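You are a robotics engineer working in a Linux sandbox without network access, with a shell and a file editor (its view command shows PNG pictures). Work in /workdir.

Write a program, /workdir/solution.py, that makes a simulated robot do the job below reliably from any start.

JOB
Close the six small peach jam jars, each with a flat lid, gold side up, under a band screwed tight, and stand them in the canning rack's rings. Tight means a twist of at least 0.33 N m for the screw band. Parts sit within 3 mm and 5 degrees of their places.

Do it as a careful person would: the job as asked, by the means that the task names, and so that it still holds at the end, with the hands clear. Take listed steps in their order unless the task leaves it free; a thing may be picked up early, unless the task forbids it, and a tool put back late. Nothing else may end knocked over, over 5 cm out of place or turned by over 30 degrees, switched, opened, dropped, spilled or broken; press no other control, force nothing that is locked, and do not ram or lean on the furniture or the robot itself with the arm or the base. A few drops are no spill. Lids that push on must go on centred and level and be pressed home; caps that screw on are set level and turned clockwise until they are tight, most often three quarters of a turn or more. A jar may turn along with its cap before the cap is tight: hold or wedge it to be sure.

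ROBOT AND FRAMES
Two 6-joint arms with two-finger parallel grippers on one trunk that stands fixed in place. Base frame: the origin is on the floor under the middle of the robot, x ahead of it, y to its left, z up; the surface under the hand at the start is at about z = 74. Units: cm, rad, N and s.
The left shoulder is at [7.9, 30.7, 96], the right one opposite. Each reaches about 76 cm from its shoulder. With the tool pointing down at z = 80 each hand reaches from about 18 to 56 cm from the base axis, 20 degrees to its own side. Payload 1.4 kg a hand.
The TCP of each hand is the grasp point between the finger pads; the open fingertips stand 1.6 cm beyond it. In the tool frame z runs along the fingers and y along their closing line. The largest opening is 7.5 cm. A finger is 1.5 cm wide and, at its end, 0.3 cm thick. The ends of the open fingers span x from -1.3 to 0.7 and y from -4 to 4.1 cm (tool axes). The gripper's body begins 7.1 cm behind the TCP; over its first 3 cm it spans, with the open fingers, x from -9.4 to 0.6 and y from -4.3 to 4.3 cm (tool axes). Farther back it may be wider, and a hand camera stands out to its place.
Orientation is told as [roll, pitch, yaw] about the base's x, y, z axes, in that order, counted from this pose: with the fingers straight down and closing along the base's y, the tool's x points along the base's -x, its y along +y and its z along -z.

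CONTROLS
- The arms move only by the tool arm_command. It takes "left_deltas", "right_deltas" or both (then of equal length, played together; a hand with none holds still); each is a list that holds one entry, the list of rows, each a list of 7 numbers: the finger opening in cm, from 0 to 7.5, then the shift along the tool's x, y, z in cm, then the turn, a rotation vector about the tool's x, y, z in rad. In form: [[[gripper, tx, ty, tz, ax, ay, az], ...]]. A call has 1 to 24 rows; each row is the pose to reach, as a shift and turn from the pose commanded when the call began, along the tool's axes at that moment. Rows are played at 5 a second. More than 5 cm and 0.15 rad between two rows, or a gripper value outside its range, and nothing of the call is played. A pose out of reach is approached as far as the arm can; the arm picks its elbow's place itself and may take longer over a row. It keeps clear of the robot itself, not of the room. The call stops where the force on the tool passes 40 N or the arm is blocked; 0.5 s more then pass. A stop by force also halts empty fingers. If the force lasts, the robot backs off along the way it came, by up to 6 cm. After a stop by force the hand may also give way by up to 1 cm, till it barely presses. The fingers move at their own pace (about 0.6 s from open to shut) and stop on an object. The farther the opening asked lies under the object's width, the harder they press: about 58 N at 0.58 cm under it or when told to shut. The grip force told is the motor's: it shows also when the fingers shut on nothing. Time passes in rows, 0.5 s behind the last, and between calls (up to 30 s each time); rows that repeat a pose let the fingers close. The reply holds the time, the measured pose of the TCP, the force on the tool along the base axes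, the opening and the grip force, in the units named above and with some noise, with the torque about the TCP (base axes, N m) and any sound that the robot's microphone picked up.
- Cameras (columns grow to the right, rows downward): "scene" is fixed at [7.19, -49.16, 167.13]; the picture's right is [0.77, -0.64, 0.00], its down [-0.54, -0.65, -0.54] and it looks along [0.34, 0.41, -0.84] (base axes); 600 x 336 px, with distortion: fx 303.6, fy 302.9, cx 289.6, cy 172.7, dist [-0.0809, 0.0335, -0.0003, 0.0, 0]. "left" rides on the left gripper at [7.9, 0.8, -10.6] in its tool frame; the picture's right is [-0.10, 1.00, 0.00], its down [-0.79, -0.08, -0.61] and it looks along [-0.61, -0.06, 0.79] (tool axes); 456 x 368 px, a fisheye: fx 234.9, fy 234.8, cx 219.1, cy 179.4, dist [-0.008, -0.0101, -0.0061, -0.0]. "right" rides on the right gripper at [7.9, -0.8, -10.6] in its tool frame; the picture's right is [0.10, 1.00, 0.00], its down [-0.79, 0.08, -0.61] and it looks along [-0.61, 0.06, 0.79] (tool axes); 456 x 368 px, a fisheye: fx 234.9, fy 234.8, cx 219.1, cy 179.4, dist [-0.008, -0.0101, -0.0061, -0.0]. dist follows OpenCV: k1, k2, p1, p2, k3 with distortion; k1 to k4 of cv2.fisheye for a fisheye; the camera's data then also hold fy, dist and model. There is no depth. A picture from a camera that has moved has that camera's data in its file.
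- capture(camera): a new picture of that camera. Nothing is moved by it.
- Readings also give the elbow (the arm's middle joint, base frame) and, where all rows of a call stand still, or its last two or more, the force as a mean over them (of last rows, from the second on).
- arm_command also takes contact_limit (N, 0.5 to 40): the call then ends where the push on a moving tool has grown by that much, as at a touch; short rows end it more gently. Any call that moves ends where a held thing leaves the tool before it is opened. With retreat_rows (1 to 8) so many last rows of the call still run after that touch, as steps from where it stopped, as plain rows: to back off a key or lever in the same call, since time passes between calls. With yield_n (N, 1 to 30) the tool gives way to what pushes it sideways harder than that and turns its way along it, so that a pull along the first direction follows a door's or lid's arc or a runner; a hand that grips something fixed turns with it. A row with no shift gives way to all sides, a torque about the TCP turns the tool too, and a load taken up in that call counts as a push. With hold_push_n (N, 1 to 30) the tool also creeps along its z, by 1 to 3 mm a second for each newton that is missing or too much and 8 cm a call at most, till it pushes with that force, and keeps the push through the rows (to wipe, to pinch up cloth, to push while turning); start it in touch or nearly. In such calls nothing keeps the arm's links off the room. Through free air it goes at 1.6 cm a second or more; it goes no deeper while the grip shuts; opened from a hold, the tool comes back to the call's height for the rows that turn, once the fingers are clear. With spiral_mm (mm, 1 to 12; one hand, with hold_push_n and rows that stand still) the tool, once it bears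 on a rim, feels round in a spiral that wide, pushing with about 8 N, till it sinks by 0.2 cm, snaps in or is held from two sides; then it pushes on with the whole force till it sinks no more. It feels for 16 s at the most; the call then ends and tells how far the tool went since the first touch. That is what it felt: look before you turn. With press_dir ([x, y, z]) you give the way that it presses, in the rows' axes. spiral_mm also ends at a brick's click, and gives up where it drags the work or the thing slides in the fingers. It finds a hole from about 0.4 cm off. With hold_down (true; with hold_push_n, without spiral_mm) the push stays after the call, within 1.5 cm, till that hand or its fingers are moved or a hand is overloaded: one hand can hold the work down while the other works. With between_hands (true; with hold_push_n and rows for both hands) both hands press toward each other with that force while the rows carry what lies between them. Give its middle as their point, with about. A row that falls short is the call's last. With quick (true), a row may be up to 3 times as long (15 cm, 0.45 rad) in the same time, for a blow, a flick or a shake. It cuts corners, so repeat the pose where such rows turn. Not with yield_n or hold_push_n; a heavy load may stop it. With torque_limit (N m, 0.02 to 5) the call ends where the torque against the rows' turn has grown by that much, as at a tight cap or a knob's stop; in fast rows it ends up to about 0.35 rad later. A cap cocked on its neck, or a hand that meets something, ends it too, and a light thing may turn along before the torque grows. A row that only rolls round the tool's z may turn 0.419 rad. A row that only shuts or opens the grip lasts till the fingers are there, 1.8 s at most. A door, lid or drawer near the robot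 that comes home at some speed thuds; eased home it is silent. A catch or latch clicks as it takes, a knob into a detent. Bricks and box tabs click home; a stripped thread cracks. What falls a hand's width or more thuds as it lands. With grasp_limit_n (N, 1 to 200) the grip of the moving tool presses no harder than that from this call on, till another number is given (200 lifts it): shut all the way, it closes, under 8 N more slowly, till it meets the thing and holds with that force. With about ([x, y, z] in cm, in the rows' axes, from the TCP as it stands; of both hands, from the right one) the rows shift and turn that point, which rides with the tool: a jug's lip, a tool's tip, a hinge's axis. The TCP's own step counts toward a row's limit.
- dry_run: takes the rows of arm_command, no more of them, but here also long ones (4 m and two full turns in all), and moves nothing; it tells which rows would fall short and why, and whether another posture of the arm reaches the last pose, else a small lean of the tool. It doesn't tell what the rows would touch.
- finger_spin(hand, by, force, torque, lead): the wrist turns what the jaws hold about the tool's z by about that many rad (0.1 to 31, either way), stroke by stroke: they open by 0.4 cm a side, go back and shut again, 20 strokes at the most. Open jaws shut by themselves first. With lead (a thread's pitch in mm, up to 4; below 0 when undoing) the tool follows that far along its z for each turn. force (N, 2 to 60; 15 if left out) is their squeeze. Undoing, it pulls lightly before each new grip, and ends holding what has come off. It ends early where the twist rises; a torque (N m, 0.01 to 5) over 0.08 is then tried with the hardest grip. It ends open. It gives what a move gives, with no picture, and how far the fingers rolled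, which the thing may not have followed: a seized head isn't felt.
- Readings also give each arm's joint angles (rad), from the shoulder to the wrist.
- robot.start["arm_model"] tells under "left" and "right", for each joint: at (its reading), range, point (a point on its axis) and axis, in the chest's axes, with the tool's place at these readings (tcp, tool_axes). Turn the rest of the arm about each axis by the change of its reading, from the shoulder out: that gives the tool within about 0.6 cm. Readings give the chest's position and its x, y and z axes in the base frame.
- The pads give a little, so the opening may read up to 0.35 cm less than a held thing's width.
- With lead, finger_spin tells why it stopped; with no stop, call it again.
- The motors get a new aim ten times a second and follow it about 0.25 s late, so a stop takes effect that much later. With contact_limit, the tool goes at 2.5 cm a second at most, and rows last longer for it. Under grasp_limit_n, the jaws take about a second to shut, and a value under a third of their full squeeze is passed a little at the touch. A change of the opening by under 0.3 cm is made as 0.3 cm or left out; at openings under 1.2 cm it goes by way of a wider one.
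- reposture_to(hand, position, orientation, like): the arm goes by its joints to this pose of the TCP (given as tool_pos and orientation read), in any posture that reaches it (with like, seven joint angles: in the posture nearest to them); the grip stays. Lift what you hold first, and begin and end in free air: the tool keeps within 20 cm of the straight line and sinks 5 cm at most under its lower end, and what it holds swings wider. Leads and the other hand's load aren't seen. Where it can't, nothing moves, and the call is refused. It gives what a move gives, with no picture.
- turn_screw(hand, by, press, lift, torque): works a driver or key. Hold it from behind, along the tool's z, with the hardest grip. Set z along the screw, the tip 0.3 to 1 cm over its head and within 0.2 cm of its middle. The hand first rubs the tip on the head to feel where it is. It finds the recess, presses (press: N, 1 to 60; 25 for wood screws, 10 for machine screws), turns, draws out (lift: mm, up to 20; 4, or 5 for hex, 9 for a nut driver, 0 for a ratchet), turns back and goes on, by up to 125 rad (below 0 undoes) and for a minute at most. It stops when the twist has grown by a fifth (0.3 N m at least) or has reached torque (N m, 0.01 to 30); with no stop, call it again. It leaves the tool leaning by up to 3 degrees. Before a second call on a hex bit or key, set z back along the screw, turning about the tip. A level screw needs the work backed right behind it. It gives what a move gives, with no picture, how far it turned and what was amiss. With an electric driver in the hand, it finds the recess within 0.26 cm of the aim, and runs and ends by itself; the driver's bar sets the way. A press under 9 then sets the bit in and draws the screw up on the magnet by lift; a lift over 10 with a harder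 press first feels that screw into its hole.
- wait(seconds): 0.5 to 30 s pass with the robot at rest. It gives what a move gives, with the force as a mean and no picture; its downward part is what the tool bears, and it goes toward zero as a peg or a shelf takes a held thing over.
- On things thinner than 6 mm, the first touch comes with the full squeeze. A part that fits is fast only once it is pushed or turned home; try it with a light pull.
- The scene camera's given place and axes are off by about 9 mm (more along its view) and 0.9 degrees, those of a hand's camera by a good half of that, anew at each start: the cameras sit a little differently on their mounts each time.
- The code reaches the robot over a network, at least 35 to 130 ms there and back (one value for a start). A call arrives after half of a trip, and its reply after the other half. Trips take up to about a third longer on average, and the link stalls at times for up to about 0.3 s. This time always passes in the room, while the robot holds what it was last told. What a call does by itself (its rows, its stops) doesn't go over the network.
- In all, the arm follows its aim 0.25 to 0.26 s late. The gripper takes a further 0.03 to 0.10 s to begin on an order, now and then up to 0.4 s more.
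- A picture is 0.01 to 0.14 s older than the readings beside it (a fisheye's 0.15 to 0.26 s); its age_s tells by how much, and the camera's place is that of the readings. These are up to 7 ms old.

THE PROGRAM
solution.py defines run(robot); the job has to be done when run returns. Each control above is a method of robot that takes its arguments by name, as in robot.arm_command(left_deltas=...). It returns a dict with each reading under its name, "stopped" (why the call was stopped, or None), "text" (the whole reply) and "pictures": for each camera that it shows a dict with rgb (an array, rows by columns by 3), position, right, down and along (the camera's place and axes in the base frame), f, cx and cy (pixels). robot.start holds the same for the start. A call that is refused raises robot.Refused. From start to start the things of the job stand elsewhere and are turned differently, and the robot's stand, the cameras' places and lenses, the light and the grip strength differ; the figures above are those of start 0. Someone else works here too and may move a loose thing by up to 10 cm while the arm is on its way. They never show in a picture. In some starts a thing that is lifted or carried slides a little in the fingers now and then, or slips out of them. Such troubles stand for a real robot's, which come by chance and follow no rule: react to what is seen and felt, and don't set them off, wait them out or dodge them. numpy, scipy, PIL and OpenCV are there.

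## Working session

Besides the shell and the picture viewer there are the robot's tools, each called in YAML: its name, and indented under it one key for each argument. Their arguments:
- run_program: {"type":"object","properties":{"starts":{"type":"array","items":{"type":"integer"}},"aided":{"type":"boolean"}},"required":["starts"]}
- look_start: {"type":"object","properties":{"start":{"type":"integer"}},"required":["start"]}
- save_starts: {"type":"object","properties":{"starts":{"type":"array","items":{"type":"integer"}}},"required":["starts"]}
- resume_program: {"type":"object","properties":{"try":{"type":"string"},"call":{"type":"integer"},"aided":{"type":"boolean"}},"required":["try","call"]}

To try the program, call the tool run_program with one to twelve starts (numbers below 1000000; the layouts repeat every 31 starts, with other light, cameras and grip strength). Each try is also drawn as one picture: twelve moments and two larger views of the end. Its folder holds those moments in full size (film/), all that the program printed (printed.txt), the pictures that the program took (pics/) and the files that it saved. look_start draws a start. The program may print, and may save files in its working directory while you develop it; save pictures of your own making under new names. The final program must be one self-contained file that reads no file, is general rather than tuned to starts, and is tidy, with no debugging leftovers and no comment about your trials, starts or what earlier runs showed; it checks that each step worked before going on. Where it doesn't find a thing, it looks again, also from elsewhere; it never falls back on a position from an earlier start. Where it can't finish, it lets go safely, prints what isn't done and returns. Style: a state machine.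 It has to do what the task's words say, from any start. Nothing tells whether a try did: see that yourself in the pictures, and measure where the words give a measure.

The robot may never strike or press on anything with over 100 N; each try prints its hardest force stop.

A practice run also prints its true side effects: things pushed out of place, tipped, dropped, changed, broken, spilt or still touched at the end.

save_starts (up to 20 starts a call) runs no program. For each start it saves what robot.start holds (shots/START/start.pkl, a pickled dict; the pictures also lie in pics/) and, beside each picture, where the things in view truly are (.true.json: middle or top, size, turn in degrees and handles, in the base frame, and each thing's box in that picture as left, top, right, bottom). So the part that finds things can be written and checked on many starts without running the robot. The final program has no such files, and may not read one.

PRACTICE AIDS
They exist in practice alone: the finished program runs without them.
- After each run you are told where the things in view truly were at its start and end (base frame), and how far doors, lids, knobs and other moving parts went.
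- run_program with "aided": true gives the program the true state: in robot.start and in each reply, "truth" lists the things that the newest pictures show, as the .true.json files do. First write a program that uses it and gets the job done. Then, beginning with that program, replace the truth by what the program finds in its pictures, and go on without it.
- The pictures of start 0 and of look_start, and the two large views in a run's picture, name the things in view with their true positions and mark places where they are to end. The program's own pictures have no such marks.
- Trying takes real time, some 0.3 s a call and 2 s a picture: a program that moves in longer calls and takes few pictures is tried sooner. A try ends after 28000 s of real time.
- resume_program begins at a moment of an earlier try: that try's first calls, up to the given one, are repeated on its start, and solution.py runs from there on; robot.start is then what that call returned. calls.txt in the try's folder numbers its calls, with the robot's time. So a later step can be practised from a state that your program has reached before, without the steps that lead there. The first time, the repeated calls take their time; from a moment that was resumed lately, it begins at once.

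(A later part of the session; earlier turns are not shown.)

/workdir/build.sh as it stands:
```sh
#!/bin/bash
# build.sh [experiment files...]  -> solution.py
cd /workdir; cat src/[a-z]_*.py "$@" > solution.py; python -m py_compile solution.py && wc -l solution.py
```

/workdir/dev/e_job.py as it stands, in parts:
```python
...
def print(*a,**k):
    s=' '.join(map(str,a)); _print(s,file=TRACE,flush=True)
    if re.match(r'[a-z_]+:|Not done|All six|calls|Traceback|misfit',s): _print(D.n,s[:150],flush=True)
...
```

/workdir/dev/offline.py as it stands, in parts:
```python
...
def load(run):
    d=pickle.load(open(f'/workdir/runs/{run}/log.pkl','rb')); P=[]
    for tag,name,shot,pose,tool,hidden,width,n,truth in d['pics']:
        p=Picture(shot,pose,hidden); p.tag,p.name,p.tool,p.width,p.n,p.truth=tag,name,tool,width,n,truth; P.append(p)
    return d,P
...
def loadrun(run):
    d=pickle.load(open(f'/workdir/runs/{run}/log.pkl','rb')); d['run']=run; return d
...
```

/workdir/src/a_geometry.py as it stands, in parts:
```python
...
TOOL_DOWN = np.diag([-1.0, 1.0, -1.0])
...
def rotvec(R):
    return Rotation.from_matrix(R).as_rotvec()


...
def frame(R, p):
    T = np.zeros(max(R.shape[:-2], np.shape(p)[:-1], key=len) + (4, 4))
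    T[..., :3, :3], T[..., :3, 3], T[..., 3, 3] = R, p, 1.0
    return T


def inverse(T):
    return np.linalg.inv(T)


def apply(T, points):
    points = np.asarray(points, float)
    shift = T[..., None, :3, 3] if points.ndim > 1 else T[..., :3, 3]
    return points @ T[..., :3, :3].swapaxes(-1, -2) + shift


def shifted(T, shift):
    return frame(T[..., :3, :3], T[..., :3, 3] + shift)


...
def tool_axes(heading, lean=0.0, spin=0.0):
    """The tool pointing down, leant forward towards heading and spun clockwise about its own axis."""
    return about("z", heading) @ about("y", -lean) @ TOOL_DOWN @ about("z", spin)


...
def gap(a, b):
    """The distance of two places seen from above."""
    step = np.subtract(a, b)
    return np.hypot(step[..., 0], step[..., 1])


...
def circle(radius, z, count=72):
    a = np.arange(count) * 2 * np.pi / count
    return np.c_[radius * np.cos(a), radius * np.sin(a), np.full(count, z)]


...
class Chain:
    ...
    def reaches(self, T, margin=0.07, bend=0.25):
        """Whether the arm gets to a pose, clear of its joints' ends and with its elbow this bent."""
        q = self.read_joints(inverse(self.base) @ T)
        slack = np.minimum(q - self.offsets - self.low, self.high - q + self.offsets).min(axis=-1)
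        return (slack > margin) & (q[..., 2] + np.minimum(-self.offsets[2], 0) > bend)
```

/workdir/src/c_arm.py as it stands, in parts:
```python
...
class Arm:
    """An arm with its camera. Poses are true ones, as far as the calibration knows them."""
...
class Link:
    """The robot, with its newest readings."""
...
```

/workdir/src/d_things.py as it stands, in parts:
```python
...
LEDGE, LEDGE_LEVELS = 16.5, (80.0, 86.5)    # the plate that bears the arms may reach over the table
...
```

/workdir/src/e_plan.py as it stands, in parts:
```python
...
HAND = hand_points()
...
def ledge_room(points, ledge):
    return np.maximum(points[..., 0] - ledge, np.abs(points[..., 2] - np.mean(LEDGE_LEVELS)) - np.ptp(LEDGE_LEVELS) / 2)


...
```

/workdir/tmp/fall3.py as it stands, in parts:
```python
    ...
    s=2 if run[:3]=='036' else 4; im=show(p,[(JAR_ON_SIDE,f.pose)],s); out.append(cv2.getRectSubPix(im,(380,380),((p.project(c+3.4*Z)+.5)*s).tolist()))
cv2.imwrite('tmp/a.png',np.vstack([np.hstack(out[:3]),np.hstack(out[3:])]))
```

```bash
cd /workdir; cat tmp/tr.sh; sed -n 1,40p runs/045_start13/trace.txt | cut -c1-200; cat tmp/txt.py; python3 tmp/txt.py 045_start13 83 88 | cut -c1-600
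```

```text
#!/bin/bash
# tr.sh run from to [grep-v pattern]
awk -v a=${2:-0} -v b=${3:-99999} '{n=$1+0; if($1 ~ /^[0-9]+$/) k=n} k>=a && k<=b' /workdir/runs/$1/trace.txt | grep -Ev "${4:-^$}" | sed -E 's/  +/ /g; s/\[ /[/g; s/ \]/]/g; s/true-est /T/; s/([ \[-])0\./\1./g; s/\/1\.00//; s/ t0$//; s/(\.[0-9]{2})[0-9]+/\1/g' | cut -c1-150
0 CALIBRATE 
misfit [(9, 0.52), (9, 0.94)]
48 SURVEY 
   {'open jar': 6, 'lid': 6, 'band': 6} ledge 18.7
74 SHIFT left open jar [21.64 27.22 74.  ] lean 0.15 0.0 > [30.96 27.44 74.  ] 0.0
   76 locate JAR d[ 0.06 -0.02  0.26] s0.71/1.00 true-est [ 0.13 -0.04 -0.26] t0
   79 last_loo JAR d[-0.06  0.01 -0.06] s0.73/1.00 true-est [ 0.19 -0.06 -0.2 ] t0
shift: the left arm has fallen short
87 RECOVER 
91 SURVEY 
   {'open jar': 6, 'lid': 6, 'band': 6} ledge 18.7
117 SHIFT left open jar [21.63 27.22 74.  ] lean 0.15 0.0 > [30.96 27.44 74.  ] -0.25
   119 locate JAR d[ 0.07 -0.06  0.23] s0.64/1.00 true-est [ 0.12 -0.   -0.23] t0
   125 last_loo JAR d[-0.04  0.09 -0.07] s0.75/1.00 true-est [ 0.16 -0.09 -0.16] t0
shift: the left arm has fallen short
133 RECOVER 
137 SURVEY 
   {'open jar': 6, 'lid': 6, 'band': 6} ledge 18.7
163 SHIFT left open jar [21.64 27.22 74.  ] lean 0.15 0.0 > [30.96 27.44 74.  ] 0.25
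   165 locate JAR d[ 0.08 -0.04  0.28] s0.67/1.00 true-est [ 0.1  -0.02 -0.28] t0
   169 last_loo JAR d[-0.04  0.07 -0.12] s0.75/1.00 true-est [ 0.14 -0.09 -0.16] t0
shift: the left arm has fallen short
177 RECOVER 
181 SURVEY 
   {'open jar': 6, 'lid': 6, 'band': 6} ledge 18.7
207 SHIFT left open jar [21.61 27.23 74.  ] lean 0.15 0.25 > [30.96 27.44 74.  ] 0.0
   209 locate JAR d[ 0.06 -0.04  0.27] s0.81/1.00 true-est [ 0.15 -0.02 -0.27] t0
   211 last_loo JAR d[-0.05 -0.04 -0.15] s0.85/1.00 true-est [ 0.2   0.01 -0.12] t0
shift: the left arm has fallen short
219 RECOVER 
223 SURVEY 
   {'open jar': 6, 'lid': 6, 'band': 6} ledge 18.7
249 SHIFT left open jar [47.35 30.85 74.  ] lean 0.30 0.0 > [42.96 30.44 74.  ] 0.0
   251 locate JAR d[ 0.21 -0.19 -0.03] s0.86/1.00 true-est [ 0.01 -0.07  0.03] t0
   255 last_loo JAR d[0.08 0.08 0.03] s0.78/1.00 true-est [-0.08 -0.15  0.01] t0
   264 grasp  [47.64 30.69 74.  ] F[-0.6  0.3 -0.6] M[ 0.09 -0.04  0.01] w6.6
   266 lift  [47.39 30.68 76.19] F[ 0.1  0.2 -4.5] M[-0.04  0.03  0.01] w6.6
   273 release [43.04 30.44 74.01]  F[0.3 0.6 0.6] M[-0.08  0.09  0.01] w6.6
275 SHIFT right open jar [43.04 30.44 74.  ] lean 1.05 0.0 > [ 39.96 -37.56  74.  ] 0.0
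   279 locate JAR d[-0.27  0.52  0.15] s0.77/1.00 true-est [ 0.29 -0.53 -0.15] t0
exec(open('dev/offline.py').read())
run,lo,hi=sys.argv[1],int(sys.argv[2]),int(sys.argv[3]); d=loadrun(run)
for n,c,kw,r in d['log']:
    if lo<=n<=hi:
        h='left' if 'left_deltas' in kw else 'right'; rows=kw[h+'_deltas'][0]
        print(n,h[0],len(rows),np.array(rows[-1]),r[h+'_tool_pos'],r[h+'_contact_force'],r[h+'_finger_gap'],[l[:130] for l in r['text'].split('\n') if not l.startswith(('left_','right_','chest','time','left joints','right joints','hardest press'))] or '')
83 l 6 [ 7.5   0.06  0.14  1.28  0.   -0.01  0.  ] [19.56, 27.09, 87.46] [0.3, -0.6, 0.8] 7.5 ["left hand out of reach, approached as far as the arm can: row 2 (row 2: the arm would meet the robot's body; short by 0.6 cm and 0"]
84 l 6 [ 7.5   0.06  0.14  1.28  0.   -0.01  0.  ] [19.55, 27.09, 87.46] [0.1, -0.3, -0.3] 7.5 ["left hand out of reach, approached as far as the arm can: row 2 (row 2: the arm would meet the robot's body; short by 0.7 cm and 0"]
85 l 7 [ 7.5   0.02  0.14  1.42  0.   -0.01  0.  ] [19.55, 27.09, 87.46] [-0.4, 0.6, 0.2] 7.5 ["left hand out of reach, approached as far as the arm can: row 2 (row 2: the arm would meet the robot's body; short by 0.5 cm and 0"]
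86 l 9 [ 7.5  -0.24  0.14  2.78  0.   -0.01  0.  ] [19.55, 27.09, 87.46] [0.4, -0.5, 1.0] 7.5 ["left hand out of reach, approached as far as the arm can: row 2 (row 2: the arm would meet the robot's body; short by 0.5 cm and 0"]
87 l 11 [ 7.5  -0.49  0.15  4.15  0.   -0.01  0.  ] [19.55, 27.1, 87.46] [1.0, -0.2, 0.7] 7.5 ["left hand out of reach, approached as far as the arm can: row 2 (row 2: the arm would meet the robot's body; short by 0.5 cm and 0"]
88 l 2 [7.5 0.  0.  0.  0.  0.  0. ] [19.55, 27.1, 87.46] [-0.4, -1.4, 0.8] 7.5 
```

```bash
cd /workdir; cat dev/offline.py; grep -h "SHIFT left open jar \[\(19\|20\|21\|22\|23\)" runs/02[789]*/trace.txt runs/045*/trace.txt | cut -c1-120; grep -l "meet the robot" -r runs/*/calls.txt | head; cat > tmp/body.py <<'EOF'
exec(open('dev/offline.py').read())
import glob
for run in sorted(glob.glob('runs/02[789]_*')+glob.glob('runs/045_*')):
    run=run[5:]
    try: d=loadrun(run)
    except Exception as e: continue
    for n,c,kw,r in d['log']:
        if "robot's body" in r['text'] and n>60:
            h='left' if 'left_deltas' in kw else 'right'
            print(run,n,h,r[h+'_tool_pos'],r[h+'_orientation'],r[h+'_finger_gap'],re.search(r"body; (.*?)\)",r['text']).group(1))
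EOF
python3 tmp/body.py | cut -c1-160 | head -70
```

```text
import pickle,sys,glob,json,time
for f in sorted(glob.glob('/workdir/src/[a-y]_*.py')): exec(compile(open(f).read(),f,'exec'))
sys.path.insert(0,'/workdir/tmp'); from mont import mont
np.set_printoptions(linewidth=200,suppress=True,precision=2)
class FakeRobot:
    Refused=KeyError
    def __init__(s,start): s.start=start
    def capture(s,camera): return {'pictures':{camera:s.next}}
def old_log(s,n=99):
    log=pickle.load(open(f'/workdir/runs/004_start{s}/log.pkl','rb')); link=Link(FakeRobot(log[0][1])); arms={h:Arm(link,h) for h in ("left","right")}; out={}; racks={}
    for h,a in arms.items():
        E=[e for e in log if e[0]=='pic' and e[1]==h and e[2]=='rack']
        def look(e): link.reply.update(e[4]); link.robot.next=e[3]; return a.look()
        for e in E[:n]: p=look(e); a.note_rack(p)
        racks[h]=a.calibrate(p); out[h]=[look(e) for e in E]
    return log[0][1]['truth'],arms,out,racks
def draw(p,shape,pose,im,s):
    pts,_=contour(p,shape,pose)
    for u in p.project(apply(pose,pts)): cv2.circle(im,tuple(np.round((u+.5)*s-.5).astype(int).tolist()),1,(255,0,0),-1)

def load(run):
    d=pickle.load(open(f'/workdir/runs/{run}/log.pkl','rb')); P=[]
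    for tag,name,shot,pose,tool,hidden,width,n,truth in d['pics']:
        p=Picture(shot,pose,hidden); p.tag,p.name,p.tool,p.width,p.n,p.truth=tag,name,tool,width,n,truth; P.append(p)
    return d,P
def crop(p,point,size=70,s=4,im=None):
    u=p.project(point); im=cv2.resize(p.rgb[...,::-1],None,fx=s,fy=s,interpolation=cv2.INTER_CUBIC) if im is None else im
    return cv2.getRectSubPix(im,(2*size*s,2*size*s),((u+.5)*s).tolist())
def truth_of(s):
    c=pickle.load(open(f'/workdir/cache/{s}.pkl','rb')); rack=c['rack']; T=c['start']['truth']
    t=[t for t in T if 'rack' in t['name']][0]; yaw=np.radians(t['yaw']); a=rotvec(rack[:3,:3])[2]; yw=a+((yaw-a+np.pi/2)%np.pi-np.pi/2)
    M=rack@inverse(frame(rot([0,0,yw]),[*t['centre'][:2],PLATE]))
    return rack,M,{k:[apply(M,[*t['centre'][:2],t['foot_top_z'][0]]) for t in T if n in t['name']] for k,n in (('jar','jam jar'),('lid','lid'),('band','band'))}
def loadrun(run):
    d=pickle.load(open(f'/workdir/runs/{run}/log.pkl','rb')); d['run']=run; return d
def pic(d,n):
    "picture of call n of a Job run"
    _,name,who,pose,tool,width,truth=[p for p in d['pics'] if p[0]==n][0]
    k=sorted((x for x in glob.glob(f"/workdir/runs/{d['run']}/pics/*_*.json") if 'true' not in x),key=lambda x:int(x.split('/')[-1].split('_')[0])); f=k[[p[0] for p in d['pics']].index(n)-len(d['pics'])]
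    shot=json.load(open(f)); shot['rgb']=cv2.imread(f[:-4]+'png')[...,::-1].copy()
    p=Picture(shot,pose,d['hidden'][name]); p.tool,p.who,p.name,p.truth,p.n=tool,who,name,truth,n; return p
def show(p,items=(),s=2,box=None):
    im=cv2.resize(p.rgb[...,::-1],None,fx=s,fy=s,interpolation=cv2.INTER_CUBIC)
    for shape,pose in items: draw(p,shape,pose if np.ndim(pose)==2 else upright(np.array(pose,float)),im,s)
    return im if box is None else im[box[1]*s:box[3]*s,box[0]*s:box[2]*s]
def truepos(d,p,key,near):
    L=[apply(d['M'],[*t['centre'][:2],t['foot_top_z'][0]]) for t in p.truth if key in t['name']]; return min(L,key=lambda c:gap(c,near))
def arms_of(run):
    d=loadrun(run); c=pickle.load(open(f"/workdir/cache/{run.split('start')[1]}.pkl",'rb')); link=Link(FakeRobot(c['start'])); A={h:Arm(link,h) for h in('left','right')}
    for h,a in A.items(): a.chain.offsets,a.chain.base,a.mount,a.hidden=c[h]
    return d,c,link,A
def job_at(run,n=None):
    "the Job as it was at checkpoint n"
    import io
    d=loadrun(run); c=pickle.load(open(f"/workdir/cache/{run.split('start')[1]}.pkl",'rb')); J=Job(FakeRobot(c['start']))
    n=max(k for k in d['chk'] if n is None or k<=n); G=globals()
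    class U(pickle.Unpickler):
        def persistent_load(s,p): return KINDS[p[1]] if p[0]=='k' else J.arms[p[1]] if p[0]=='a' else G[p[1]]
    J.state,b=d['chk'][n]; J.n=n
    J.scene,J.jar,J.move,J.involved,J.surveyed,J.setbacks,A=U(io.BytesIO(b)).load(); J.scene.__dict__.setdefault('lost',[]); J.planner=Planner(J.scene,*J.arms); J.calibrated=True
    for a,x in zip(J.arms,A): a.hold,a.opening,a.load,a.aim,a.chain.offsets,a.chain.base,a.mount=x; a.hidden=d['hidden'][a.name]
    def goto(k):
        e=[e for e in d['log'] if e[0]<=k]
        if e: J.left.link.reply.update(e[-1][3])
    J.goto=goto; goto(n); J.d=d
    return J
111 SHIFT left open jar [21.77 27.3  74.  ] lean 0.30 0.0 > [24.11 -4.64 74.  ] 0.8
269 SHIFT left open jar [22.71 47.01 74.  ] lean 0.00 -0.5 > [24.   -6.25 74.  ] 0.8
80 SHIFT left open jar [19.39 24.43 74.  ] lean 0.30 0.25 > [27.51  0.71 74.  ] 0.5
80 SHIFT left open jar [20.75 19.25 74.  ] lean 0.30 0.5 > [ 24.25 -15.79  74.  ] 1.8
74 SHIFT left open jar [21.65 27.19 74.  ] lean 0.30 0.0 > [24.02 -4.57 74.  ] 0.8
239 SHIFT left open jar [22.75 46.97 74.  ] lean 0.30 -0.8 > [27.02 -4.23 74.  ] 0.0
76 SHIFT left open jar [20.71 19.29 74.  ] lean 0.30 0.5 > [ 24.18 -15.75  74.  ] 1.8
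74 SHIFT left open jar [21.64 27.22 74.  ] lean 0.15 0.0 > [30.96 27.44 74.  ] 0.0
117 SHIFT left open jar [21.63 27.22 74.  ] lean 0.15 0.0 > [30.96 27.44 74.  ] -0.25
163 SHIFT left open jar [21.64 27.22 74.  ] lean 0.15 0.0 > [30.96 27.44 74.  ] 0.25
207 SHIFT left open jar [21.61 27.23 74.  ] lean 0.15 0.25 > [30.96 27.44 74.  ] 0.0
1275 SHIFT left open jar [21.63 27.25 74.  ] lean 0.15 0.25 > [ 24.96 -12.56  74.  ] 1.45
1318 SHIFT left open jar [21.65 27.2  74.  ] lean 0.15 0.25 > [ 24.96 -12.56  74.  ] 1.8
318 SHIFT left open jar [22.71 46.97 74.  ] lean 0.15 -0.5 > [25.94 -5.14 74.  ] 0.0
309 SHIFT left open jar [22.76 46.9  74.  ] lean 0.30 -0.5 > [26.   -5.17 74.  ] 0.0
80 SHIFT left open jar [19.43 24.44 74.  ] lean 0.30 0.25 > [27.46  0.76 74.  ] -0.5
76 SHIFT left open jar [20.76 19.25 74.  ] lean 0.30 0.25 > [ 24.26 -15.8   74.  ] 1.8Traceback (most recent call last):
  File "/workdir/tmp/body.py", line 10, in <module>
    print(run,n,h,r[h+'_tool_pos'],r[h+'_orientation'],r[h+'_finger_gap'],re.search(r"body; (.*?)\)",r['text']).group(1))
                                                                          ^^
NameError: name 're' is not defined. Did you mean: 'r'? Or did you forget to import 're'?
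```

```bash
cd /workdir; sed -i 's/^import glob/import glob,re/' tmp/body.py; python3 tmp/body.py | cut -c1-160 | awk '{k=$1; c[k]++; if(c[k]<=40) print}' | head -70; for r in 028_start13 029_start13; do tmp/tr.sh $r 48 130 | head -14; done; grep -n "def find_ledge" -A22 src/d_things.py
```

```text
028_start7 587 right [23.23, -18.57, 85.68] [0.042, -0.316, 0.551] 7.11 short by 0.3 cm and 0.017 rad
028_start7 590 right [23.23, -18.64, 85.59] [0.038, -0.311, 0.551] 7.48 short by 0.8 cm and 0.0 rad
028_start7 835 right [23.4, -14.46, 85.49] [0.039, -0.304, 0.449] 7.21 short by 0.4 cm and 0.017 rad
045_start13 77 left [19.63, 27.08, 87.52] [-0.009, 0.195, -0.152] 7.5 short by 0.7 cm and 0.0 rad
045_start13 78 left [19.56, 27.09, 87.47] [-0.009, 0.195, -0.152] 7.5 short by 0.4 cm and 0.0 rad
045_start13 80 left [19.56, 27.09, 87.46] [-0.009, 0.195, -0.152] 7.5 short by 0.4 cm and 0.0 rad
045_start13 81 left [19.56, 27.09, 87.46] [-0.009, 0.195, -0.152] 7.5 short by 0.6 cm and 0.0 rad
045_start13 82 left [19.56, 27.09, 87.46] [-0.009, 0.195, -0.152] 7.5 short by 0.7 cm and 0.0 rad
045_start13 83 left [19.56, 27.09, 87.46] [-0.009, 0.195, -0.152] 7.5 short by 0.6 cm and 0.0 rad
045_start13 84 left [19.55, 27.09, 87.46] [-0.009, 0.195, -0.152] 7.5 short by 0.7 cm and 0.0 rad
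045_start13 85 left [19.55, 27.09, 87.46] [-0.009, 0.195, -0.152] 7.5 short by 0.5 cm and 0.0 rad
045_start13 86 left [19.55, 27.09, 87.46] [-0.009, 0.195, -0.152] 7.5 short by 0.5 cm and 0.0 rad
045_start13 87 left [19.55, 27.1, 87.46] [-0.009, 0.195, -0.152] 7.5 short by 0.5 cm and 0.0 rad
045_start13 120 left [19.5, 26.93, 87.39] [-0.007, 0.197, -0.155] 7.5 short by 0.5 cm and 0.0 rad
045_start13 121 left [19.49, 26.96, 87.38] [-0.009, 0.199, -0.153] 7.5 short by 0.4 cm and 0.017 rad
045_start13 122 left [19.49, 26.96, 87.38] [-0.009, 0.199, -0.153] 7.5 short by 0.4 cm and 0.017 rad
045_start13 123 left [19.49, 26.96, 87.38] [-0.009, 0.199, -0.153] 7.5 short by 0.4 cm and 0.017 rad
045_start13 124 left [19.49, 26.96, 87.38] [-0.009, 0.199, -0.153] 7.5 short by 0.4 cm and 0.017 rad
045_start13 126 left [19.49, 26.96, 87.38] [-0.009, 0.199, -0.153] 7.5 short by 0.4 cm and 0.0 rad
045_start13 127 left [19.49, 26.97, 87.38] [-0.009, 0.199, -0.153] 7.5 short by 0.6 cm and 0.0 rad
045_start13 128 left [19.49, 26.97, 87.38] [-0.009, 0.199, -0.153] 7.5 short by 0.7 cm and 0.0 rad
045_start13 129 left [19.49, 26.97, 87.38] [-0.009, 0.199, -0.153] 7.5 short by 0.6 cm and 0.0 rad
045_start13 130 left [19.49, 26.97, 87.38] [-0.009, 0.199, -0.153] 7.5 short by 0.7 cm and 0.0 rad
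045_start13 131 left [19.49, 26.97, 87.38] [-0.009, 0.199, -0.153] 7.5 short by 0.5 cm and 0.0 rad
045_start13 132 left [19.49, 26.97, 87.38] [-0.009, 0.199, -0.153] 7.5 short by 0.5 cm and 0.0 rad
045_start13 133 left [19.49, 26.97, 87.38] [-0.009, 0.199, -0.153] 7.5 short by 0.7 cm and 0.0 rad
045_start13 166 left [19.68, 27.18, 87.46] [-0.009, 0.199, -0.154] 7.5 short by 0.6 cm and 0.0 rad
045_start13 167 left [19.67, 27.17, 87.47] [-0.009, 0.199, -0.154] 7.5 short by 0.3 cm and 0.0 rad
045_start13 168 left [19.67, 27.18, 87.47] [-0.009, 0.199, -0.154] 7.5 short by 0.3 cm and 0.017 rad
045_start13 170 left [19.59, 27.2, 87.4] [-0.009, 0.199, -0.154] 7.5 short by 0.5 cm and 0.0 rad
045_start13 171 left [19.59, 27.18, 87.39] [-0.009, 0.199, -0.154] 7.5 short by 0.6 cm and 0.0 rad
045_start13 172 left [19.59, 27.18, 87.39] [-0.009, 0.199, -0.154] 7.5 short by 0.6 cm and 0.0 rad
045_start13 173 left [19.59, 27.18, 87.39] [-0.009, 0.199, -0.154] 7.5 short by 0.7 cm and 0.0 rad
045_start13 174 left [19.59, 27.18, 87.39] [-0.009, 0.199, -0.154] 7.5 short by 0.6 cm and 0.0 rad
045_start13 175 left [19.58, 27.19, 87.39] [-0.009, 0.199, -0.154] 7.5 short by 0.5 cm and 0.0 rad
045_start13 176 left [19.58, 27.19, 87.39] [-0.009, 0.199, -0.154] 7.5 short by 0.5 cm and 0.0 rad
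045_start13 177 left [19.58, 27.19, 87.39] [-0.009, 0.199, -0.154] 7.5 short by 0.6 cm and 0.0 rad
045_start13 212 left [19.36, 27.05, 87.4] [0.002, 0.197, 0.094] 7.5 short by 0.4 cm and 0.0 rad
045_start13 213 left [19.36, 27.05, 87.4] [0.002, 0.197, 0.094] 7.5 short by 0.7 cm and 0.0 rad
045_start13 214 left [19.36, 27.05, 87.4] [0.002, 0.197, 0.094] 7.5 short by 0.7 cm and 0.0 rad
045_start13 215 left [19.36, 27.05, 87.4] [0.002, 0.197, 0.094] 7.5 short by 0.7 cm and 0.0 rad
045_start13 216 left [19.36, 27.05, 87.4] [0.002, 0.197, 0.094] 7.5 short by 0.6 cm and 0.0 rad
045_start13 217 left [19.36, 27.05, 87.4] [0.002, 0.197, 0.094] 7.5 short by 0.4 cm and 0.0 rad
79 SURVEY 
 {'open jar': 6, 'lid': 6, 'band': 6} ledge 18.4
111 SHIFT left open jar [21.77 27.3 74.] lean .30 .0 > [24.11 -4.64 74.] .8
 113 locate JAR d[-.07 -.19 .08] s0.62 T[.15 -.02 -.08]
 115 last_loo JAR d[.07 . -.05] s0.86 T[.08 -.03 -.03]
 121 grasp [21.77 27.17 74.03] F[-.1 .3 .9] M[-.08 .01 .03] w6.6
 123 lift [22.45 27.43 76.83] F[.5 .5 .2] M[.01 .05 .] w6.4
 127 TOUCH lower [.25 -.01 -2.33] F[4.8 -1.8 6.4] M[-.05 -.19 -.01] w6.4
shift: something is in the way of the open jar
127 RECOVER 
48 SURVEY 
 {'open jar': 6, 'lid': 6, 'band': 6} ledge 18.4
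74 SHIFT left open jar [21.65 27.19 74.] lean .30 .0 > [24.02 -4.57 74.] .8
 76 locate JAR d[.02 -.05 .12] s0.60 T[.16 .02 -.12]
 78 locate JAR d[.23 .07 -.03] s0.98 T[-.05 -.1 .03]
 81 last_loo JAR d[-.07 -.13 -.06] s0.82 T[.02 .03 .09]
 87 grasp [21.8 27.11 73.91] F[2.1 .2 2.] M[-.1 .03 .01] w6.6
 89 lift [23.24 27.11 76.2] F[-.4 -.6 -4.1] M[.03 . .02] w6.6
 98 release [23.95 -4.54 74.14] F[-1.5 .3 .4] M[-.09 -.05 -.01] w6.6
100 SHIFT right open jar [23.95 -4.54 74.] lean .00 -.5 > [26.02 -2.57 74.] .0
 103 locate JAR d[.14 .17 -.01] s0.75 T[-.19 .01 .01]
 105 last_loo JAR d[.06 .05 -.06] s0.93 T[-.25 -.04 .07]
 111 grasp [24.14 -4.3 73.93] F[1.1 1.2 1.4] M[.08 .09 .02] w6.58
 113 lift [23.58 -4.9 75.92] F[-.8 -.6 -4.] M[-.01 .04 .02] w6.58
222:def find_ledge(picture):
223-    """How far forward the plate under the arms reaches, from a picture taken above its edge, where it is darkest."""
224-    xs, ys = np.arange(12.0, 21.0, 0.1), picture.pose[1, 3] + np.arange(-16.0, 16.0)
225-    reaches = []
226-    for z in LEDGE_LEVELS:
227-        pixels = picture.project(np.stack(np.meshgrid(xs, ys, [z]), -1)[:, :, 0])
228-        bright = np.average(picture.sample(picture.bright, pixels), axis=0, weights=picture.sees(pixels) + 1e-6)
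229-        reaches.append(xs[bright < 1.08 * bright.min()].max())
230-    return float(np.clip(min(reaches) + 0.4, LEDGE - 2, LEDGE + 2.2))
231-
232-
```

```bash
cd /workdir; cat > dev/e_dry.py <<'EOF'
import pickle,re
def run(robot):
    link=Link(robot); arm=Arm(link,'left'); P0=arm.read_pose; out=[]
    def dry(poses):
        steps=inverse(P0)@np.array(poses); rows=[[7.5,*map(float,r)] for r in np.c_[steps[:,:3,3],rotvec(steps[:,:3,:3])]]
        return robot.dry_run(left_deltas=[rows])
    for k,(lean,yaw) in enumerate(product((-0.6,-0.45,-0.3,-0.15,0.0,0.15,0.3,0.6),(0.0,0.5,1.0,1.5))):
        R=tool_axes(yaw,lean)
        for z in (76.0,79.0,82.5,85.0,87.0,89.0):
            r=dry([frame(R,[34,20,96]),frame(R,[34,20,z]),frame(R,[15,20,z])])
            out.append((lean,yaw,z,r['text']))
            if k==0 and z<80: print({a:b for a,b in r.items()})
    pickle.dump(out,open('dry.pkl','wb'))
EOF
./build.sh dev/e_dry.py; grep -n "def tool_axes" -A8 src/a_geometry.py
```

```text
2275 solution.py
67:def tool_axes(heading, lean=0.0, spin=0.0):
68-    """The tool pointing down, leant forward towards heading and spun clockwise about its own axis."""
69-    return about("z", heading) @ about("y", -lean) @ TOOL_DOWN @ about("z", spin)
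70-
71-
72-def between(A, B, share):
73-    turn = np.multiply.outer(share, rotvec(B[:3, :3] @ A[:3, :3].T))
74-    return frame(Rotation.from_rotvec(turn).as_matrix() @ A[:3, :3], A[:3, 3] + np.multiply.outer(share, (B - A)[:3, 3]))
75-
```

run_program:
  starts: [13]
  aided: true

```text
start 13: the program ran to its end; ended at 8 s after 192 calls; force stops 0; side effects: none; picture: runs/046_start13/film.png
truly, at the start (base frame, cm): canning rack middle [33.8, 11.2, 75.6], turned 178.0 degrees; small peach jam jar middle [31.3, 55.8, 78.9], turned -106.0 degrees; flat jam lid middle [33.5, -7.5, 76.0], turned 180.0 degrees; small peach jam jar middle [19.6, 27.1, 78.9], turned 100.0 degrees; flat jam lid middle [33.5, -17.5, 76.0], turned 180.0 degrees; small peach jam jar middle [43.3, 46.8, 78.9], turned 3.0 degrees; flat jam lid middle [33.5, -27.5, 76.0], turned 180.0 degrees; small peach jam jar middle [51.4, 61.3, 78.9], turned -115.0 degrees; flat jam lid middle [43.5, -7.5, 76.0], turned 180.0 degrees; small peach jam jar middle [45.3, 30.8, 78.9], turned 112.0 degrees; flat jam lid middle [43.5, -17.5, 76.0], turned 180.0 degrees; small peach jam jar middle [54.3, 42.0, 78.9], turned -170.0 degrees; flat jam lid middle [43.5, -27.5, 76.0], turned 180.0 degrees; screw band middle [53.2, -16.6, 74.8], turned -12.0 degrees; screw band middle [29.4, 38.0, 74.8], turned -18.0 degrees; screw band middle [23.8, -17.8, 74.8], turned -24.0 degrees
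truly, at the end (base frame, cm): canning rack middle [33.8, 11.2, 75.6], turned 178.0 degrees; small peach jam jar middle [31.3, 55.8, 78.9], turned -106.0 degrees; flat jam lid middle [33.5, -7.5, 76.0], turned 180.0 degrees; small peach jam jar middle [19.6, 27.1, 78.9], turned 100.0 degrees; flat jam lid middle [33.5, -17.5, 76.0], turned 180.0 degrees; small peach jam jar middle [43.3, 46.8, 78.9], turned 3.0 degrees; flat jam lid middle [33.5, -27.5, 76.0], turned 180.0 degrees; small peach jam jar middle [51.4, 61.3, 78.9], turned -115.0 degrees; flat jam lid middle [43.5, -7.5, 76.0], turned 180.0 degrees; small peach jam jar middle [45.3, 30.8, 78.9], turned 112.0 degrees; flat jam lid middle [43.5, -17.5, 76.0], turned 180.0 degrees; small peach jam jar middle [54.3, 42.0, 78.9], turned -170.0 degrees; flat jam lid middle [43.5, -27.5, 76.0], turned 180.0 degrees; screw band middle [53.2, -16.6, 74.8], turned -12.0 degrees; screw band middle [29.4, 38.0, 74.8], turned -18.0 degrees; screw band middle [23.8, -17.8, 74.8], turned -24.0 degrees
 is at the shoulder); short by 15.6 cm and 0.314 rad; no clear posture reaches the last pose from here)', 'left hand would fall short': 'row 1, 2, 3 (row 1: joint 4 at its end (1 is at the shoulder); short by 15.6 cm and 0.314 rad; no clear posture reaches the last pose from here)', 'truth': [{'name': 'canning rack', 'centre': [33.8, 11.2, 75.6], 'size': [31.8, 18.4, 3.2], 'yaw': 178.0, 'tilt': 0, 'foot_top_z': [74.0, 77.2]}, {'name': 'small peach jam jar', 'centre': [31.3, 55.8, 78.9], 'size': [6.7, 6.7, 9.8], 'yaw': -106.0, 'tilt': 0, 'foot_top_z': [74.0, 83.8]}, {'name': 'flat jam lid', 'centre': [33.5, -7.5, 76.0], 'size': [6.7, 6.7, 0.4], 'yaw': 180.0, 'tilt': 0, 'foot_top_z': [75.8, 76.2]}, {'name': 'small peach jam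 jar', 'centre': [19.6, 27.1, 78.9], 'size': [6.7, 6.7, 9.8], 'yaw': 100.0, 'tilt': 0, 'foot_top_z': [74.0, 83.8]}, {'name': 'flat jam lid', 'centre': [33.5, -17.5, 76.0], 'size': [6.7, 6.7, 0.4], 'yaw': 180.0, 'tilt': 0, 'foot_top_z': [75.8, 76.2]}, {'name': 'small peach jam jar', 'centre': [43.3, 46.8, 78.9], 'size': [6.7, 6.7, 9.8], 'yaw': 3.0, 'tilt': 0, 'foot_top_z': [74.0, 83.8]}, {'name': 'flat jam lid', 'centre': [33.5, -27.5, 76.0], 'size': [6.7, 6.7, 0.4], 'yaw': 180.0, 'tilt': 0, 'foot_top_z': [75.8, 76.2]}, {'name': 'small peach jam jar', 'centre': [51.4, 61.3, 78.9], 'size': [6.7, 6.7, 9.8], 'yaw': -115.0, 'tilt': 0, 'foot_top_z': [74.0, 83.8]}, {'name': 'flat jam lid', 'centre': [43.5, -7.5, 76.0], 'size': [6.7, 6.7, 0.4], 'yaw': 180.0, 'tilt': 0, 'foot_top_z': [75.8, 76.2]}, {'name': 'small peach jam jar', 'centre': [45.3, 30.8, 78.9], 'size': [6.7, 6.7, 9.8], 'yaw': 112.0, 'tilt': 0, 'foot_top_z': [74.0, 83.8]}, {'name': 'flat jam lid', 'centre': [43.5, -17.5, 76.0], 'size': [6.7, 6.7, 0.4], 'yaw': 180.0, 'tilt': 0, 'foot_top_z': [75.8, 76.2]}, {'name': 'small peach jam jar', 'centre': [54.3, 42.0, 78.9], 'size': [6.7, 6.7, 9.8], 'yaw': -170.0, 'tilt': 0, 'foot_top_z': [74.0, 83.8]}, {'name': 'flat jam lid', 'centre': [43.5, -27.5, 76.0], 'size': [6.7, 6.7, 0.4], 'yaw': 180.0, 'tilt': 0, 'foot_top_z': [75.8, 76.2]}, {'name': 'screw band', 'centre': [53.2, -16.6, 74.8], 'size': [7.3, 7.2, 1.6], 'yaw': -12.0, 'tilt': 0, 'foot_top_z': [74.0, 75.5]}, {'name': 'screw band', 'centre': [29.4, 38.0, 74.8], 'size': [7.3, 7.2, 1.6], 'yaw': -18.0, 'tilt': 0, 'foot_top_z': [74.0, 75.5]}, {'name': 'screw band', 'centre': [23.8, -17.8, 74.8], 'size': [7.3, 7.2, 1.6], 'yaw': -24.0, 'tilt': 0, 'foot_top_z': [74.0, 75.5]}], 'pictures': {}}
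```

```bash
cd /workdir; python3 - <<'EOF'
import pickle,re
o=pickle.load(open('runs/046_start13/dry.pkl','rb'))
for l,y,z,t in o:
    if y==0.0 and l in(-0.3,0.0,0.3) : print(l,y,z,t[:260].replace('\n',' | '))
EOF
```

```text
-0.3 0.0 76.0 left hand would fall short: row 1, 3 (row 1: joint 4 at its end (1 is at the shoulder); short by 2.2 cm and 0.017 rad; no clear posture reaches the last pose from here; it does with the tool turned by [0.0, 0.262, 0.0] rad about the base axes)
-0.3 0.0 79.0 left hand would fall short: row 1, 3 (row 1: joint 4 at its end (1 is at the shoulder); short by 2.2 cm and 0.017 rad; no clear posture reaches the last pose from here)
-0.3 0.0 82.5 left hand would fall short: row 1, 3 (row 1: joint 4 at its end (1 is at the shoulder); short by 2.2 cm and 0.017 rad; no clear posture reaches the last pose from here)
-0.3 0.0 85.0 left hand would fall short: row 1, 3 (row 1: joint 4 at its end (1 is at the shoulder); short by 2.2 cm and 0.017 rad; no clear posture reaches the last pose from here)
-0.3 0.0 87.0 left hand would fall short: row 1, 3 (row 1: joint 4 at its end (1 is at the shoulder); short by 2.2 cm and 0.017 rad; no clear posture reaches the last pose from here)
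-0.3 0.0 89.0 left hand would fall short: row 1 (row 1: joint 4 at its end (1 is at the shoulder); short by 2.2 cm and 0.017 rad; another posture of the arm reaches the last pose)
0.0 0.0 76.0 left hand would fall short: row 3 (row 3: the arm would meet the robot's body; short by 4.2 cm and 0.0 rad; no clear posture reaches the last pose from here)
0.0 0.0 79.0 left hand would fall short: row 3 (row 3: the arm would meet the robot's body; short by 2.3 cm and 0.0 rad; no clear posture reaches the last pose from here)
0.0 0.0 82.5 left hand would fall short: row 3 (row 3: the arm would meet the robot's body; short by 2.1 cm and 0.0 rad; no clear posture reaches the last pose from here)
0.0 0.0 85.0 left hand would fall short: row 3 (row 3: the arm would meet the robot's body; short by 2.1 cm and 0.0 rad; no clear posture reaches the last pose from here)
0.0 0.0 87.0 left hand would fall short: row 3 (row 3: the arm would meet the robot's body; short by 2.1 cm and 0.0 rad; no clear posture reaches the last pose from here)
0.0 0.0 89.0 every row is in reach
0.3 0.0 76.0 left hand would fall short: row 3 (row 3: the arm would meet the robot's body; short by 14.9 cm and 0.0 rad; no clear posture reaches the last pose from here)
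0.3 0.0 79.0 left hand would fall short: row 3 (row 3: the arm would meet the robot's body; short by 7.8 cm and 0.0 rad; no clear posture reaches the last pose from here)
0.3 0.0 82.5 left hand would fall short: row 3 (row 3: the arm would meet the robot's body; short by 3.2 cm and 0.0 rad; no clear posture reaches the last pose from here)
0.3 0.0 85.0 left hand would fall short: row 3 (row 3: the arm would meet the robot's body; short by 2.5 cm and 0.0 rad; no clear posture reaches the last pose from here)
0.3 0.0 87.0 left hand would fall short: row 3 (row 3: the arm would meet the robot's body; short by 1.6 cm and 0.0 rad; no clear posture reaches the last pose from here)
0.3 0.0 89.0 every row is in reach
```

```bash
cd /workdir; cat > dev/e_dry.py <<'EOF'
import pickle,re
def run(robot):
    link=Link(robot); arm=Arm(link,'left'); P0=arm.read_pose; out=[]; rng=np.random.default_rng(1)
    def dry(poses):
        steps=inverse(P0)@np.array(poses); rows=[[7.5,*map(float,r)] for r in np.c_[steps[:,:3,3],rotvec(steps[:,:3,:3])]]
        return robot.dry_run(left_deltas=[rows])
    while len(out)<500:
        a=rng.uniform(-1.1,1.1); r=rng.uniform(11,23); z=rng.uniform(76,100); lean=rng.uniform(-0.45,0.45); sw=rng.uniform(-1,1)*rng.uniform()
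        T=frame(tool_axes(a+sw,lean),[6+r*np.cos(a),30+r*np.sin(a),z]); S=shifted(T,10*np.array([np.cos(a),np.sin(a),0]))
        p=apply(T,HAND); d=np.maximum(gap(p,np.array([6,30.,0]))-6.4,p[:,2]-106).min()
        if not arm.chain.reaches(T) or not arm.chain.reaches(S) or abs(d)>2.5 or ledge_room(p,LEDGE).min()<0.3: continue
        out.append((T,dry([S,T])['text']))
    pickle.dump(out,open('dry.pkl','wb'))
EOF
./build.sh dev/e_dry.py
```

```text
2275 solution.py
```

run_program:
  starts: [13]

```text
start 13: the program ran to its end; ended at 22 s after 500 calls; force stops 0; side effects: none; picture: runs/047_start13/film.png
truly, at the start (base frame, cm): canning rack middle [33.8, 11.2, 75.6], turned 178.0 degrees; small peach jam jar middle [31.3, 55.8, 78.9], turned -106.0 degrees; flat jam lid middle [33.5, -7.5, 76.0], turned 180.0 degrees; small peach jam jar middle [19.6, 27.1, 78.9], turned 100.0 degrees; flat jam lid middle [33.5, -17.5, 76.0], turned 180.0 degrees; small peach jam jar middle [43.3, 46.8, 78.9], turned 3.0 degrees; flat jam lid middle [33.5, -27.5, 76.0], turned 180.0 degrees; small peach jam jar middle [51.4, 61.3, 78.9], turned -115.0 degrees; flat jam lid middle [43.5, -7.5, 76.0], turned 180.0 degrees; small peach jam jar middle [45.3, 30.8, 78.9], turned 112.0 degrees; flat jam lid middle [43.5, -17.5, 76.0], turned 180.0 degrees; small peach jam jar middle [54.3, 42.0, 78.9], turned -170.0 degrees; flat jam lid middle [43.5, -27.5, 76.0], turned 180.0 degrees; screw band middle [53.2, -16.6, 74.8], turned -12.0 degrees; screw band middle [29.4, 38.0, 74.8], turned -18.0 degrees; screw band middle [23.8, -17.8, 74.8], turned -24.0 degrees
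truly, at the end (base frame, cm): canning rack middle [33.8, 11.2, 75.6], turned 178.0 degrees; small peach jam jar middle [31.3, 55.8, 78.9], turned -106.0 degrees; flat jam lid middle [33.5, -7.5, 76.0], turned 180.0 degrees; small peach jam jar middle [19.6, 27.1, 78.9], turned 100.0 degrees; flat jam lid middle [33.5, -17.5, 76.0], turned 180.0 degrees; small peach jam jar middle [43.3, 46.8, 78.9], turned 3.0 degrees; flat jam lid middle [33.5, -27.5, 76.0], turned 180.0 degrees; small peach jam jar middle [51.4, 61.3, 78.9], turned -115.0 degrees; flat jam lid middle [43.5, -7.5, 76.0], turned 180.0 degrees; small peach jam jar middle [45.3, 30.8, 78.9], turned 112.0 degrees; flat jam lid middle [43.5, -17.5, 76.0], turned 180.0 degrees; small peach jam jar middle [54.3, 42.0, 78.9], turned -170.0 degrees; flat jam lid middle [43.5, -27.5, 76.0], turned 180.0 degrees; screw band middle [53.2, -16.6, 74.8], turned -12.0 degrees; screw band middle [29.4, 38.0, 74.8], turned -18.0 degrees; screw band middle [23.8, -17.8, 74.8], turned -24.0 degrees
```

```bash
cd /workdir; cat > tmp/t.py <<'EOF'
exec(open('dev/offline.py').read())
import re
o=pickle.load(open('runs/047_start13/dry.pkl','rb'))
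import collections
print(collections.Counter(re.sub(r'[\d.]+','N',t)[:90] for T,t in o).most_common(6))
B=[];F=[]
for T,t in o:
    if 'every row' in t: F.append(T)
    elif "row 2 (row 2: the arm would meet the robot's body" in t: B.append(T)
B,F=np.array(B),np.array(F); print(len(B),len(F))
best=[]
for r in np.arange(4,9,.2):
  for top in np.arange(94,112,1.):
    for cx in (5,5.5,6,6.5,7):
      def D(T): p=apply(T,HAND); return np.maximum(gap(p,np.array([cx,30.,0]))-r,p[...,2]-top).min(-1)
      best.append(((D(B)>0).sum()+(D(F)<0).sum(),r,top,cx))
print(sorted(best)[:6])
r,top,cx=6.4,106,6
print(np.sort(D(B))[::-1][:20],np.sort(D(F))[:20])
import matplotlib; matplotlib.use('Agg'); import matplotlib.pyplot as plt
fig,ax=plt.subplots(1,2,figsize=(13,6))
cam=lambda T:apply(T,np.array([9.7,0,-12.3]))
for S,c in((B,'r'),(F,'g')):
    p=cam(S); ax[0].plot(gap(p,np.array([6,30.,0])),p[:,2],c+'.'); ax[1].plot(p[:,0],p[:,1],c+'.')
ax[1].set_aspect(1); fig.savefig('tmp/a.png',dpi=70)
EOF
python3 tmp/t.py
```

```text
[('every row is in reach', 463), ("left hand would fall short: row N (row N: the arm would meet the robot's body; short by N ", 37)]
37 463
[(np.int64(23), np.float64(4.4), np.float64(101.0), 6.5), (np.int64(24), np.float64(4.0), np.float64(99.0), 7), (np.int64(24), np.float64(4.4), np.float64(100.0), 6.5), (np.int64(24), np.float64(4.6000000000000005), np.float64(99.0), 6.5), (np.int64(25), np.float64(4.0), np.float64(100.0), 7), (np.int64(25), np.float64(4.0), np.float64(101.0), 7)]
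[ 0.92  0.13  0.02 -0.12 -0.27 -1.04 -1.2  -1.25 -1.27 -1.33 -1.4  -1.52 -1.68 -1.73 -1.73 -1.74 -1.77 -1.84 -1.89 -1.93] [-2.49 -2.39 -2.36 -2.34 -2.31 -2.3  -2.27 -2.18 -2.17 -2.15 -2.14 -2.14 -2.13 -2.05 -2.03 -2.   -1.99 -1.96 -1.88 -1.84]Traceback (most recent call last):
  File "/workdir/tmp/t.py", line 20, in <module>
    import matplotlib; matplotlib.use('Agg'); import matplotlib.pyplot as plt
    ^^^^^^^^^^^^^^^^^
ModuleNotFoundError: No module named 'matplotlib'
```

```bash
cd /workdir; cat > tmp/t.py <<'EOF'
exec(open('dev/offline.py').read())
import re
o=pickle.load(open('runs/047_start13/dry.pkl','rb'))
B=[];F=[];S=[]
for T,t in o:
    if 'every row' in t: F.append(T)
    elif "row 2 (row 2: the arm would meet the robot's body" in t: B.append(T); S.append(float(re.search(r'short by ([\d.]+)',t).group(1)))
B,F=np.array(B),np.array(F)
cam=lambda T:apply(T,np.array([8.3,0,-12.3]))
for T,s in sorted(zip(B,S),key=lambda x:cam(x[0])[2]): print(T[:3,3],'cam',cam(T),'r %.1f'%gap(cam(T),np.array([6,30.,0])),'short',s,'z',T[:3,2],'ledge %.1f'%ledge_room(apply(T,HAND),LEDGE).min())
im=np.full((600,1200,3),255,np.uint8)
for A,c in((F,(0,160,0)),(B,(0,0,255))):
    for p in cam(A):
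        cv2.circle(im,(int(gap(p,np.array([6,30.,0]))*40),int((116-p[2])*18)),3,c,-1)
        if p[2]<103: cv2.circle(im,(int(600+(p[1]-18)*24),int(600-(p[0]-2)*24)),3,c,-1)
cv2.imwrite('tmp/a.png',im)
R=Rotation.from_euler('xyz',[-0.009, 0.195, -0.152]).as_matrix()@TOOL_DOWN; print(cam(frame(R,[19.56, 27.09, 87.46])))
EOF
python3 tmp/t.py
```

```text
[20.35 39.58 81.22] cam [ 7.83 39.53 89.19] r 9.7 short 0.6 z [ 0.4   0.   -0.92] ledge 0.8
[17.74 28.42 78.71] cam [12.29 29.13 92.49] r 6.3 short 1.3 z [-0.21  0.03 -0.98] ledge 0.4
[24.65 29.04 85.22] cam [11.98 30.41 92.83] r 6.0 short 1.5 z [ 0.42 -0.05 -0.91] ledge 4.4
[20.44 32.45 81.48] cam [11.66 33.27 93.41] r 6.5 short 0.5 z [ 0.04 -0.   -1.  ] ledge 2.3
[22.78 32.07 83.72] cam [12.75 27.92 93.84] r 7.1 short 1.9 z [ 0.21  0.09 -0.97] ledge 1.9
[20.73 36.99 83.38] cam [10.53 35.02 93.98] r 6.8 short 0.4 z [ 0.18  0.03 -0.98] ledge 1.7
[22.96 30.49 83.1 ] cam [13.05 31.97 94.05] r 7.3 short 0.5 z [ 0.15 -0.02 -0.99] ledge 3.7
[19.8  29.8  82.07] cam [12.57 26.38 94.56] r 7.5 short 1.8 z [-0.02 -0.01 -1.  ] ledge 0.5
[21.27 23.64 84.45] cam [11.23 27.7  94.59] r 5.7 short 2.8 z [ 0.21 -0.08 -0.97] ledge 1.4
[20.11 24.95 83.29] cam [11.59 28.01 95.05] r 5.9 short 2.8 z [ 0.06 -0.02 -1.  ] ledge 1.0
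[19.32 28.33 82.21] cam [12.45 30.16 95.23] r 6.4 short 2.0 z [-0.09  0.02 -1.  ] ledge 0.8
[23.94 28.54 86.45] cam [12.08 29.55 95.31] r 6.1 short 2.5 z [ 0.33 -0.03 -0.94] ledge 4.6
[20.68 38.53 83.63] cam [14.21 32.26 95.43] r 8.5 short 0.6 z [ 0.04  0.04 -1.  ] ledge 0.4
[23.61 27.23 86.74] cam [11.96 26.61 95.91] r 6.9 short 2.4 z [ 0.31  0.02 -0.95] ledge 4.8
[18.67 24.91 82.2 ] cam [13.19 25.69 95.97] r 8.4 short 0.4 z [-0.21  0.03 -0.98] ledge 0.6
[24.56 33.2  85.86] cam [14.07 30.69 96.05] r 8.1 short 0.6 z [ 0.21  0.05 -0.98] ledge 4.7
[21.   36.33 85.99] cam [10.77 34.23 96.53] r 6.4 short 1.6 z [ 0.18  0.04 -0.98] ledge 2.6
[25.88 28.05 87.51] cam [14.3  29.88 96.61] r 8.3 short 0.4 z [ 0.31 -0.05 -0.95] ledge 6.1
[18.97 29.42 84.06] cam [12.59 29.57 97.45] r 6.6 short 2.1 z [-0.15  0.   -0.99] ledge 1.5
[19.6  30.58 84.39] cam [12.61 30.26 97.47] r 6.6 short 1.9 z [-0.1  -0.   -0.99] ledge 2.1
[19.79 31.34 84.98] cam [11.98 30.68 97.58] r 6.0 short 2.6 z [-0.04 -0.   -1.  ] ledge 2.2
[18.79 44.31 90.29] cam [11.38 33.9  97.82] r 6.6 short 2.1 z [ 0.25  0.35 -0.9 ] ledge 2.1
[21.03 22.91 86.58] cam [11.8  25.17 97.98] r 7.5 short 1.1 z [ 0.1  -0.02 -0.99] ledge 2.6
[17.99 24.26 86.13] cam [ 9.62 24.57 98.38] r 6.5 short 2.5 z [ 0.01 -0.   -1.  ] ledge 0.7
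[22.39 29.81 88.  ] cam [12.52 32.16 98.82] r 6.9 short 0.6 z [ 0.15 -0.04 -0.99] ledge 3.9
[14.39 45.5  89.64] cam [ 9.32 36.01 99.86] r 6.9 short 0.7 z [ 0.1   0.19 -0.98] ledge 1.4
[22.59 26.25 90.99] cam [ 11.67  29.49 100.49] r 5.7 short 1.6 z [ 0.27 -0.08 -0.96] ledge 4.3
[16.18 42.04 89.18] cam [ 10.83  34.58 100.84] r 6.7 short 0.8 z [ 0.04  0.06 -1.  ] ledge 1.0
[20.75 28.92 89.04] cam [ 11.95  29.46 100.97] r 6.0 short 1.4 z [ 0.04 -0.   -1.  ] ledge 3.3
[19.18 26.33 89.24] cam [ 11.24  25.27 101.73] r 7.1 short 0.4 z [-0.02 -0.   -1.  ] ledge 1.5
[12.73 18.12 89.22] cam [  6.59  23.03 101.81] r 7.0 short 0.6 z [-0.03  0.02 -1.  ] ledge 1.1
[13.47 18.42 89.38] cam [ 10.62  25.29 102.23] r 6.6 short 0.6 z [-0.03  0.06 -1.  ] ledge 1.2
[18.69 27.94 89.21] cam [ 12.05  28.37 102.48] r 6.3 short 1.0 z [-0.13  0.01 -0.99] ledge 1.2
[14.15 15.63 92.4 ] cam [  8.84  25.1  102.52] r 5.7 short 0.6 z [ 0.11 -0.2  -0.97] ledge 4.2
[18.03 29.2  89.37] cam [ 12.1   27.67 102.88] r 6.5 short 0.7 z [-0.16 -0.04 -0.99] ledge 1.2
[12.46 42.24 91.39] cam [  7.63  35.26 103.56] r 5.5 short 0.4 z [ 0.01  0.01 -1.  ] ledge 3.3
[11.27 20.31 93.41] cam [  7.11  27.25 105.85] r 3.0 short 0.6 z [-0.01  0.02 -1.  ] ledge 5.3
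[ 13.88  28.07 101.13]
```

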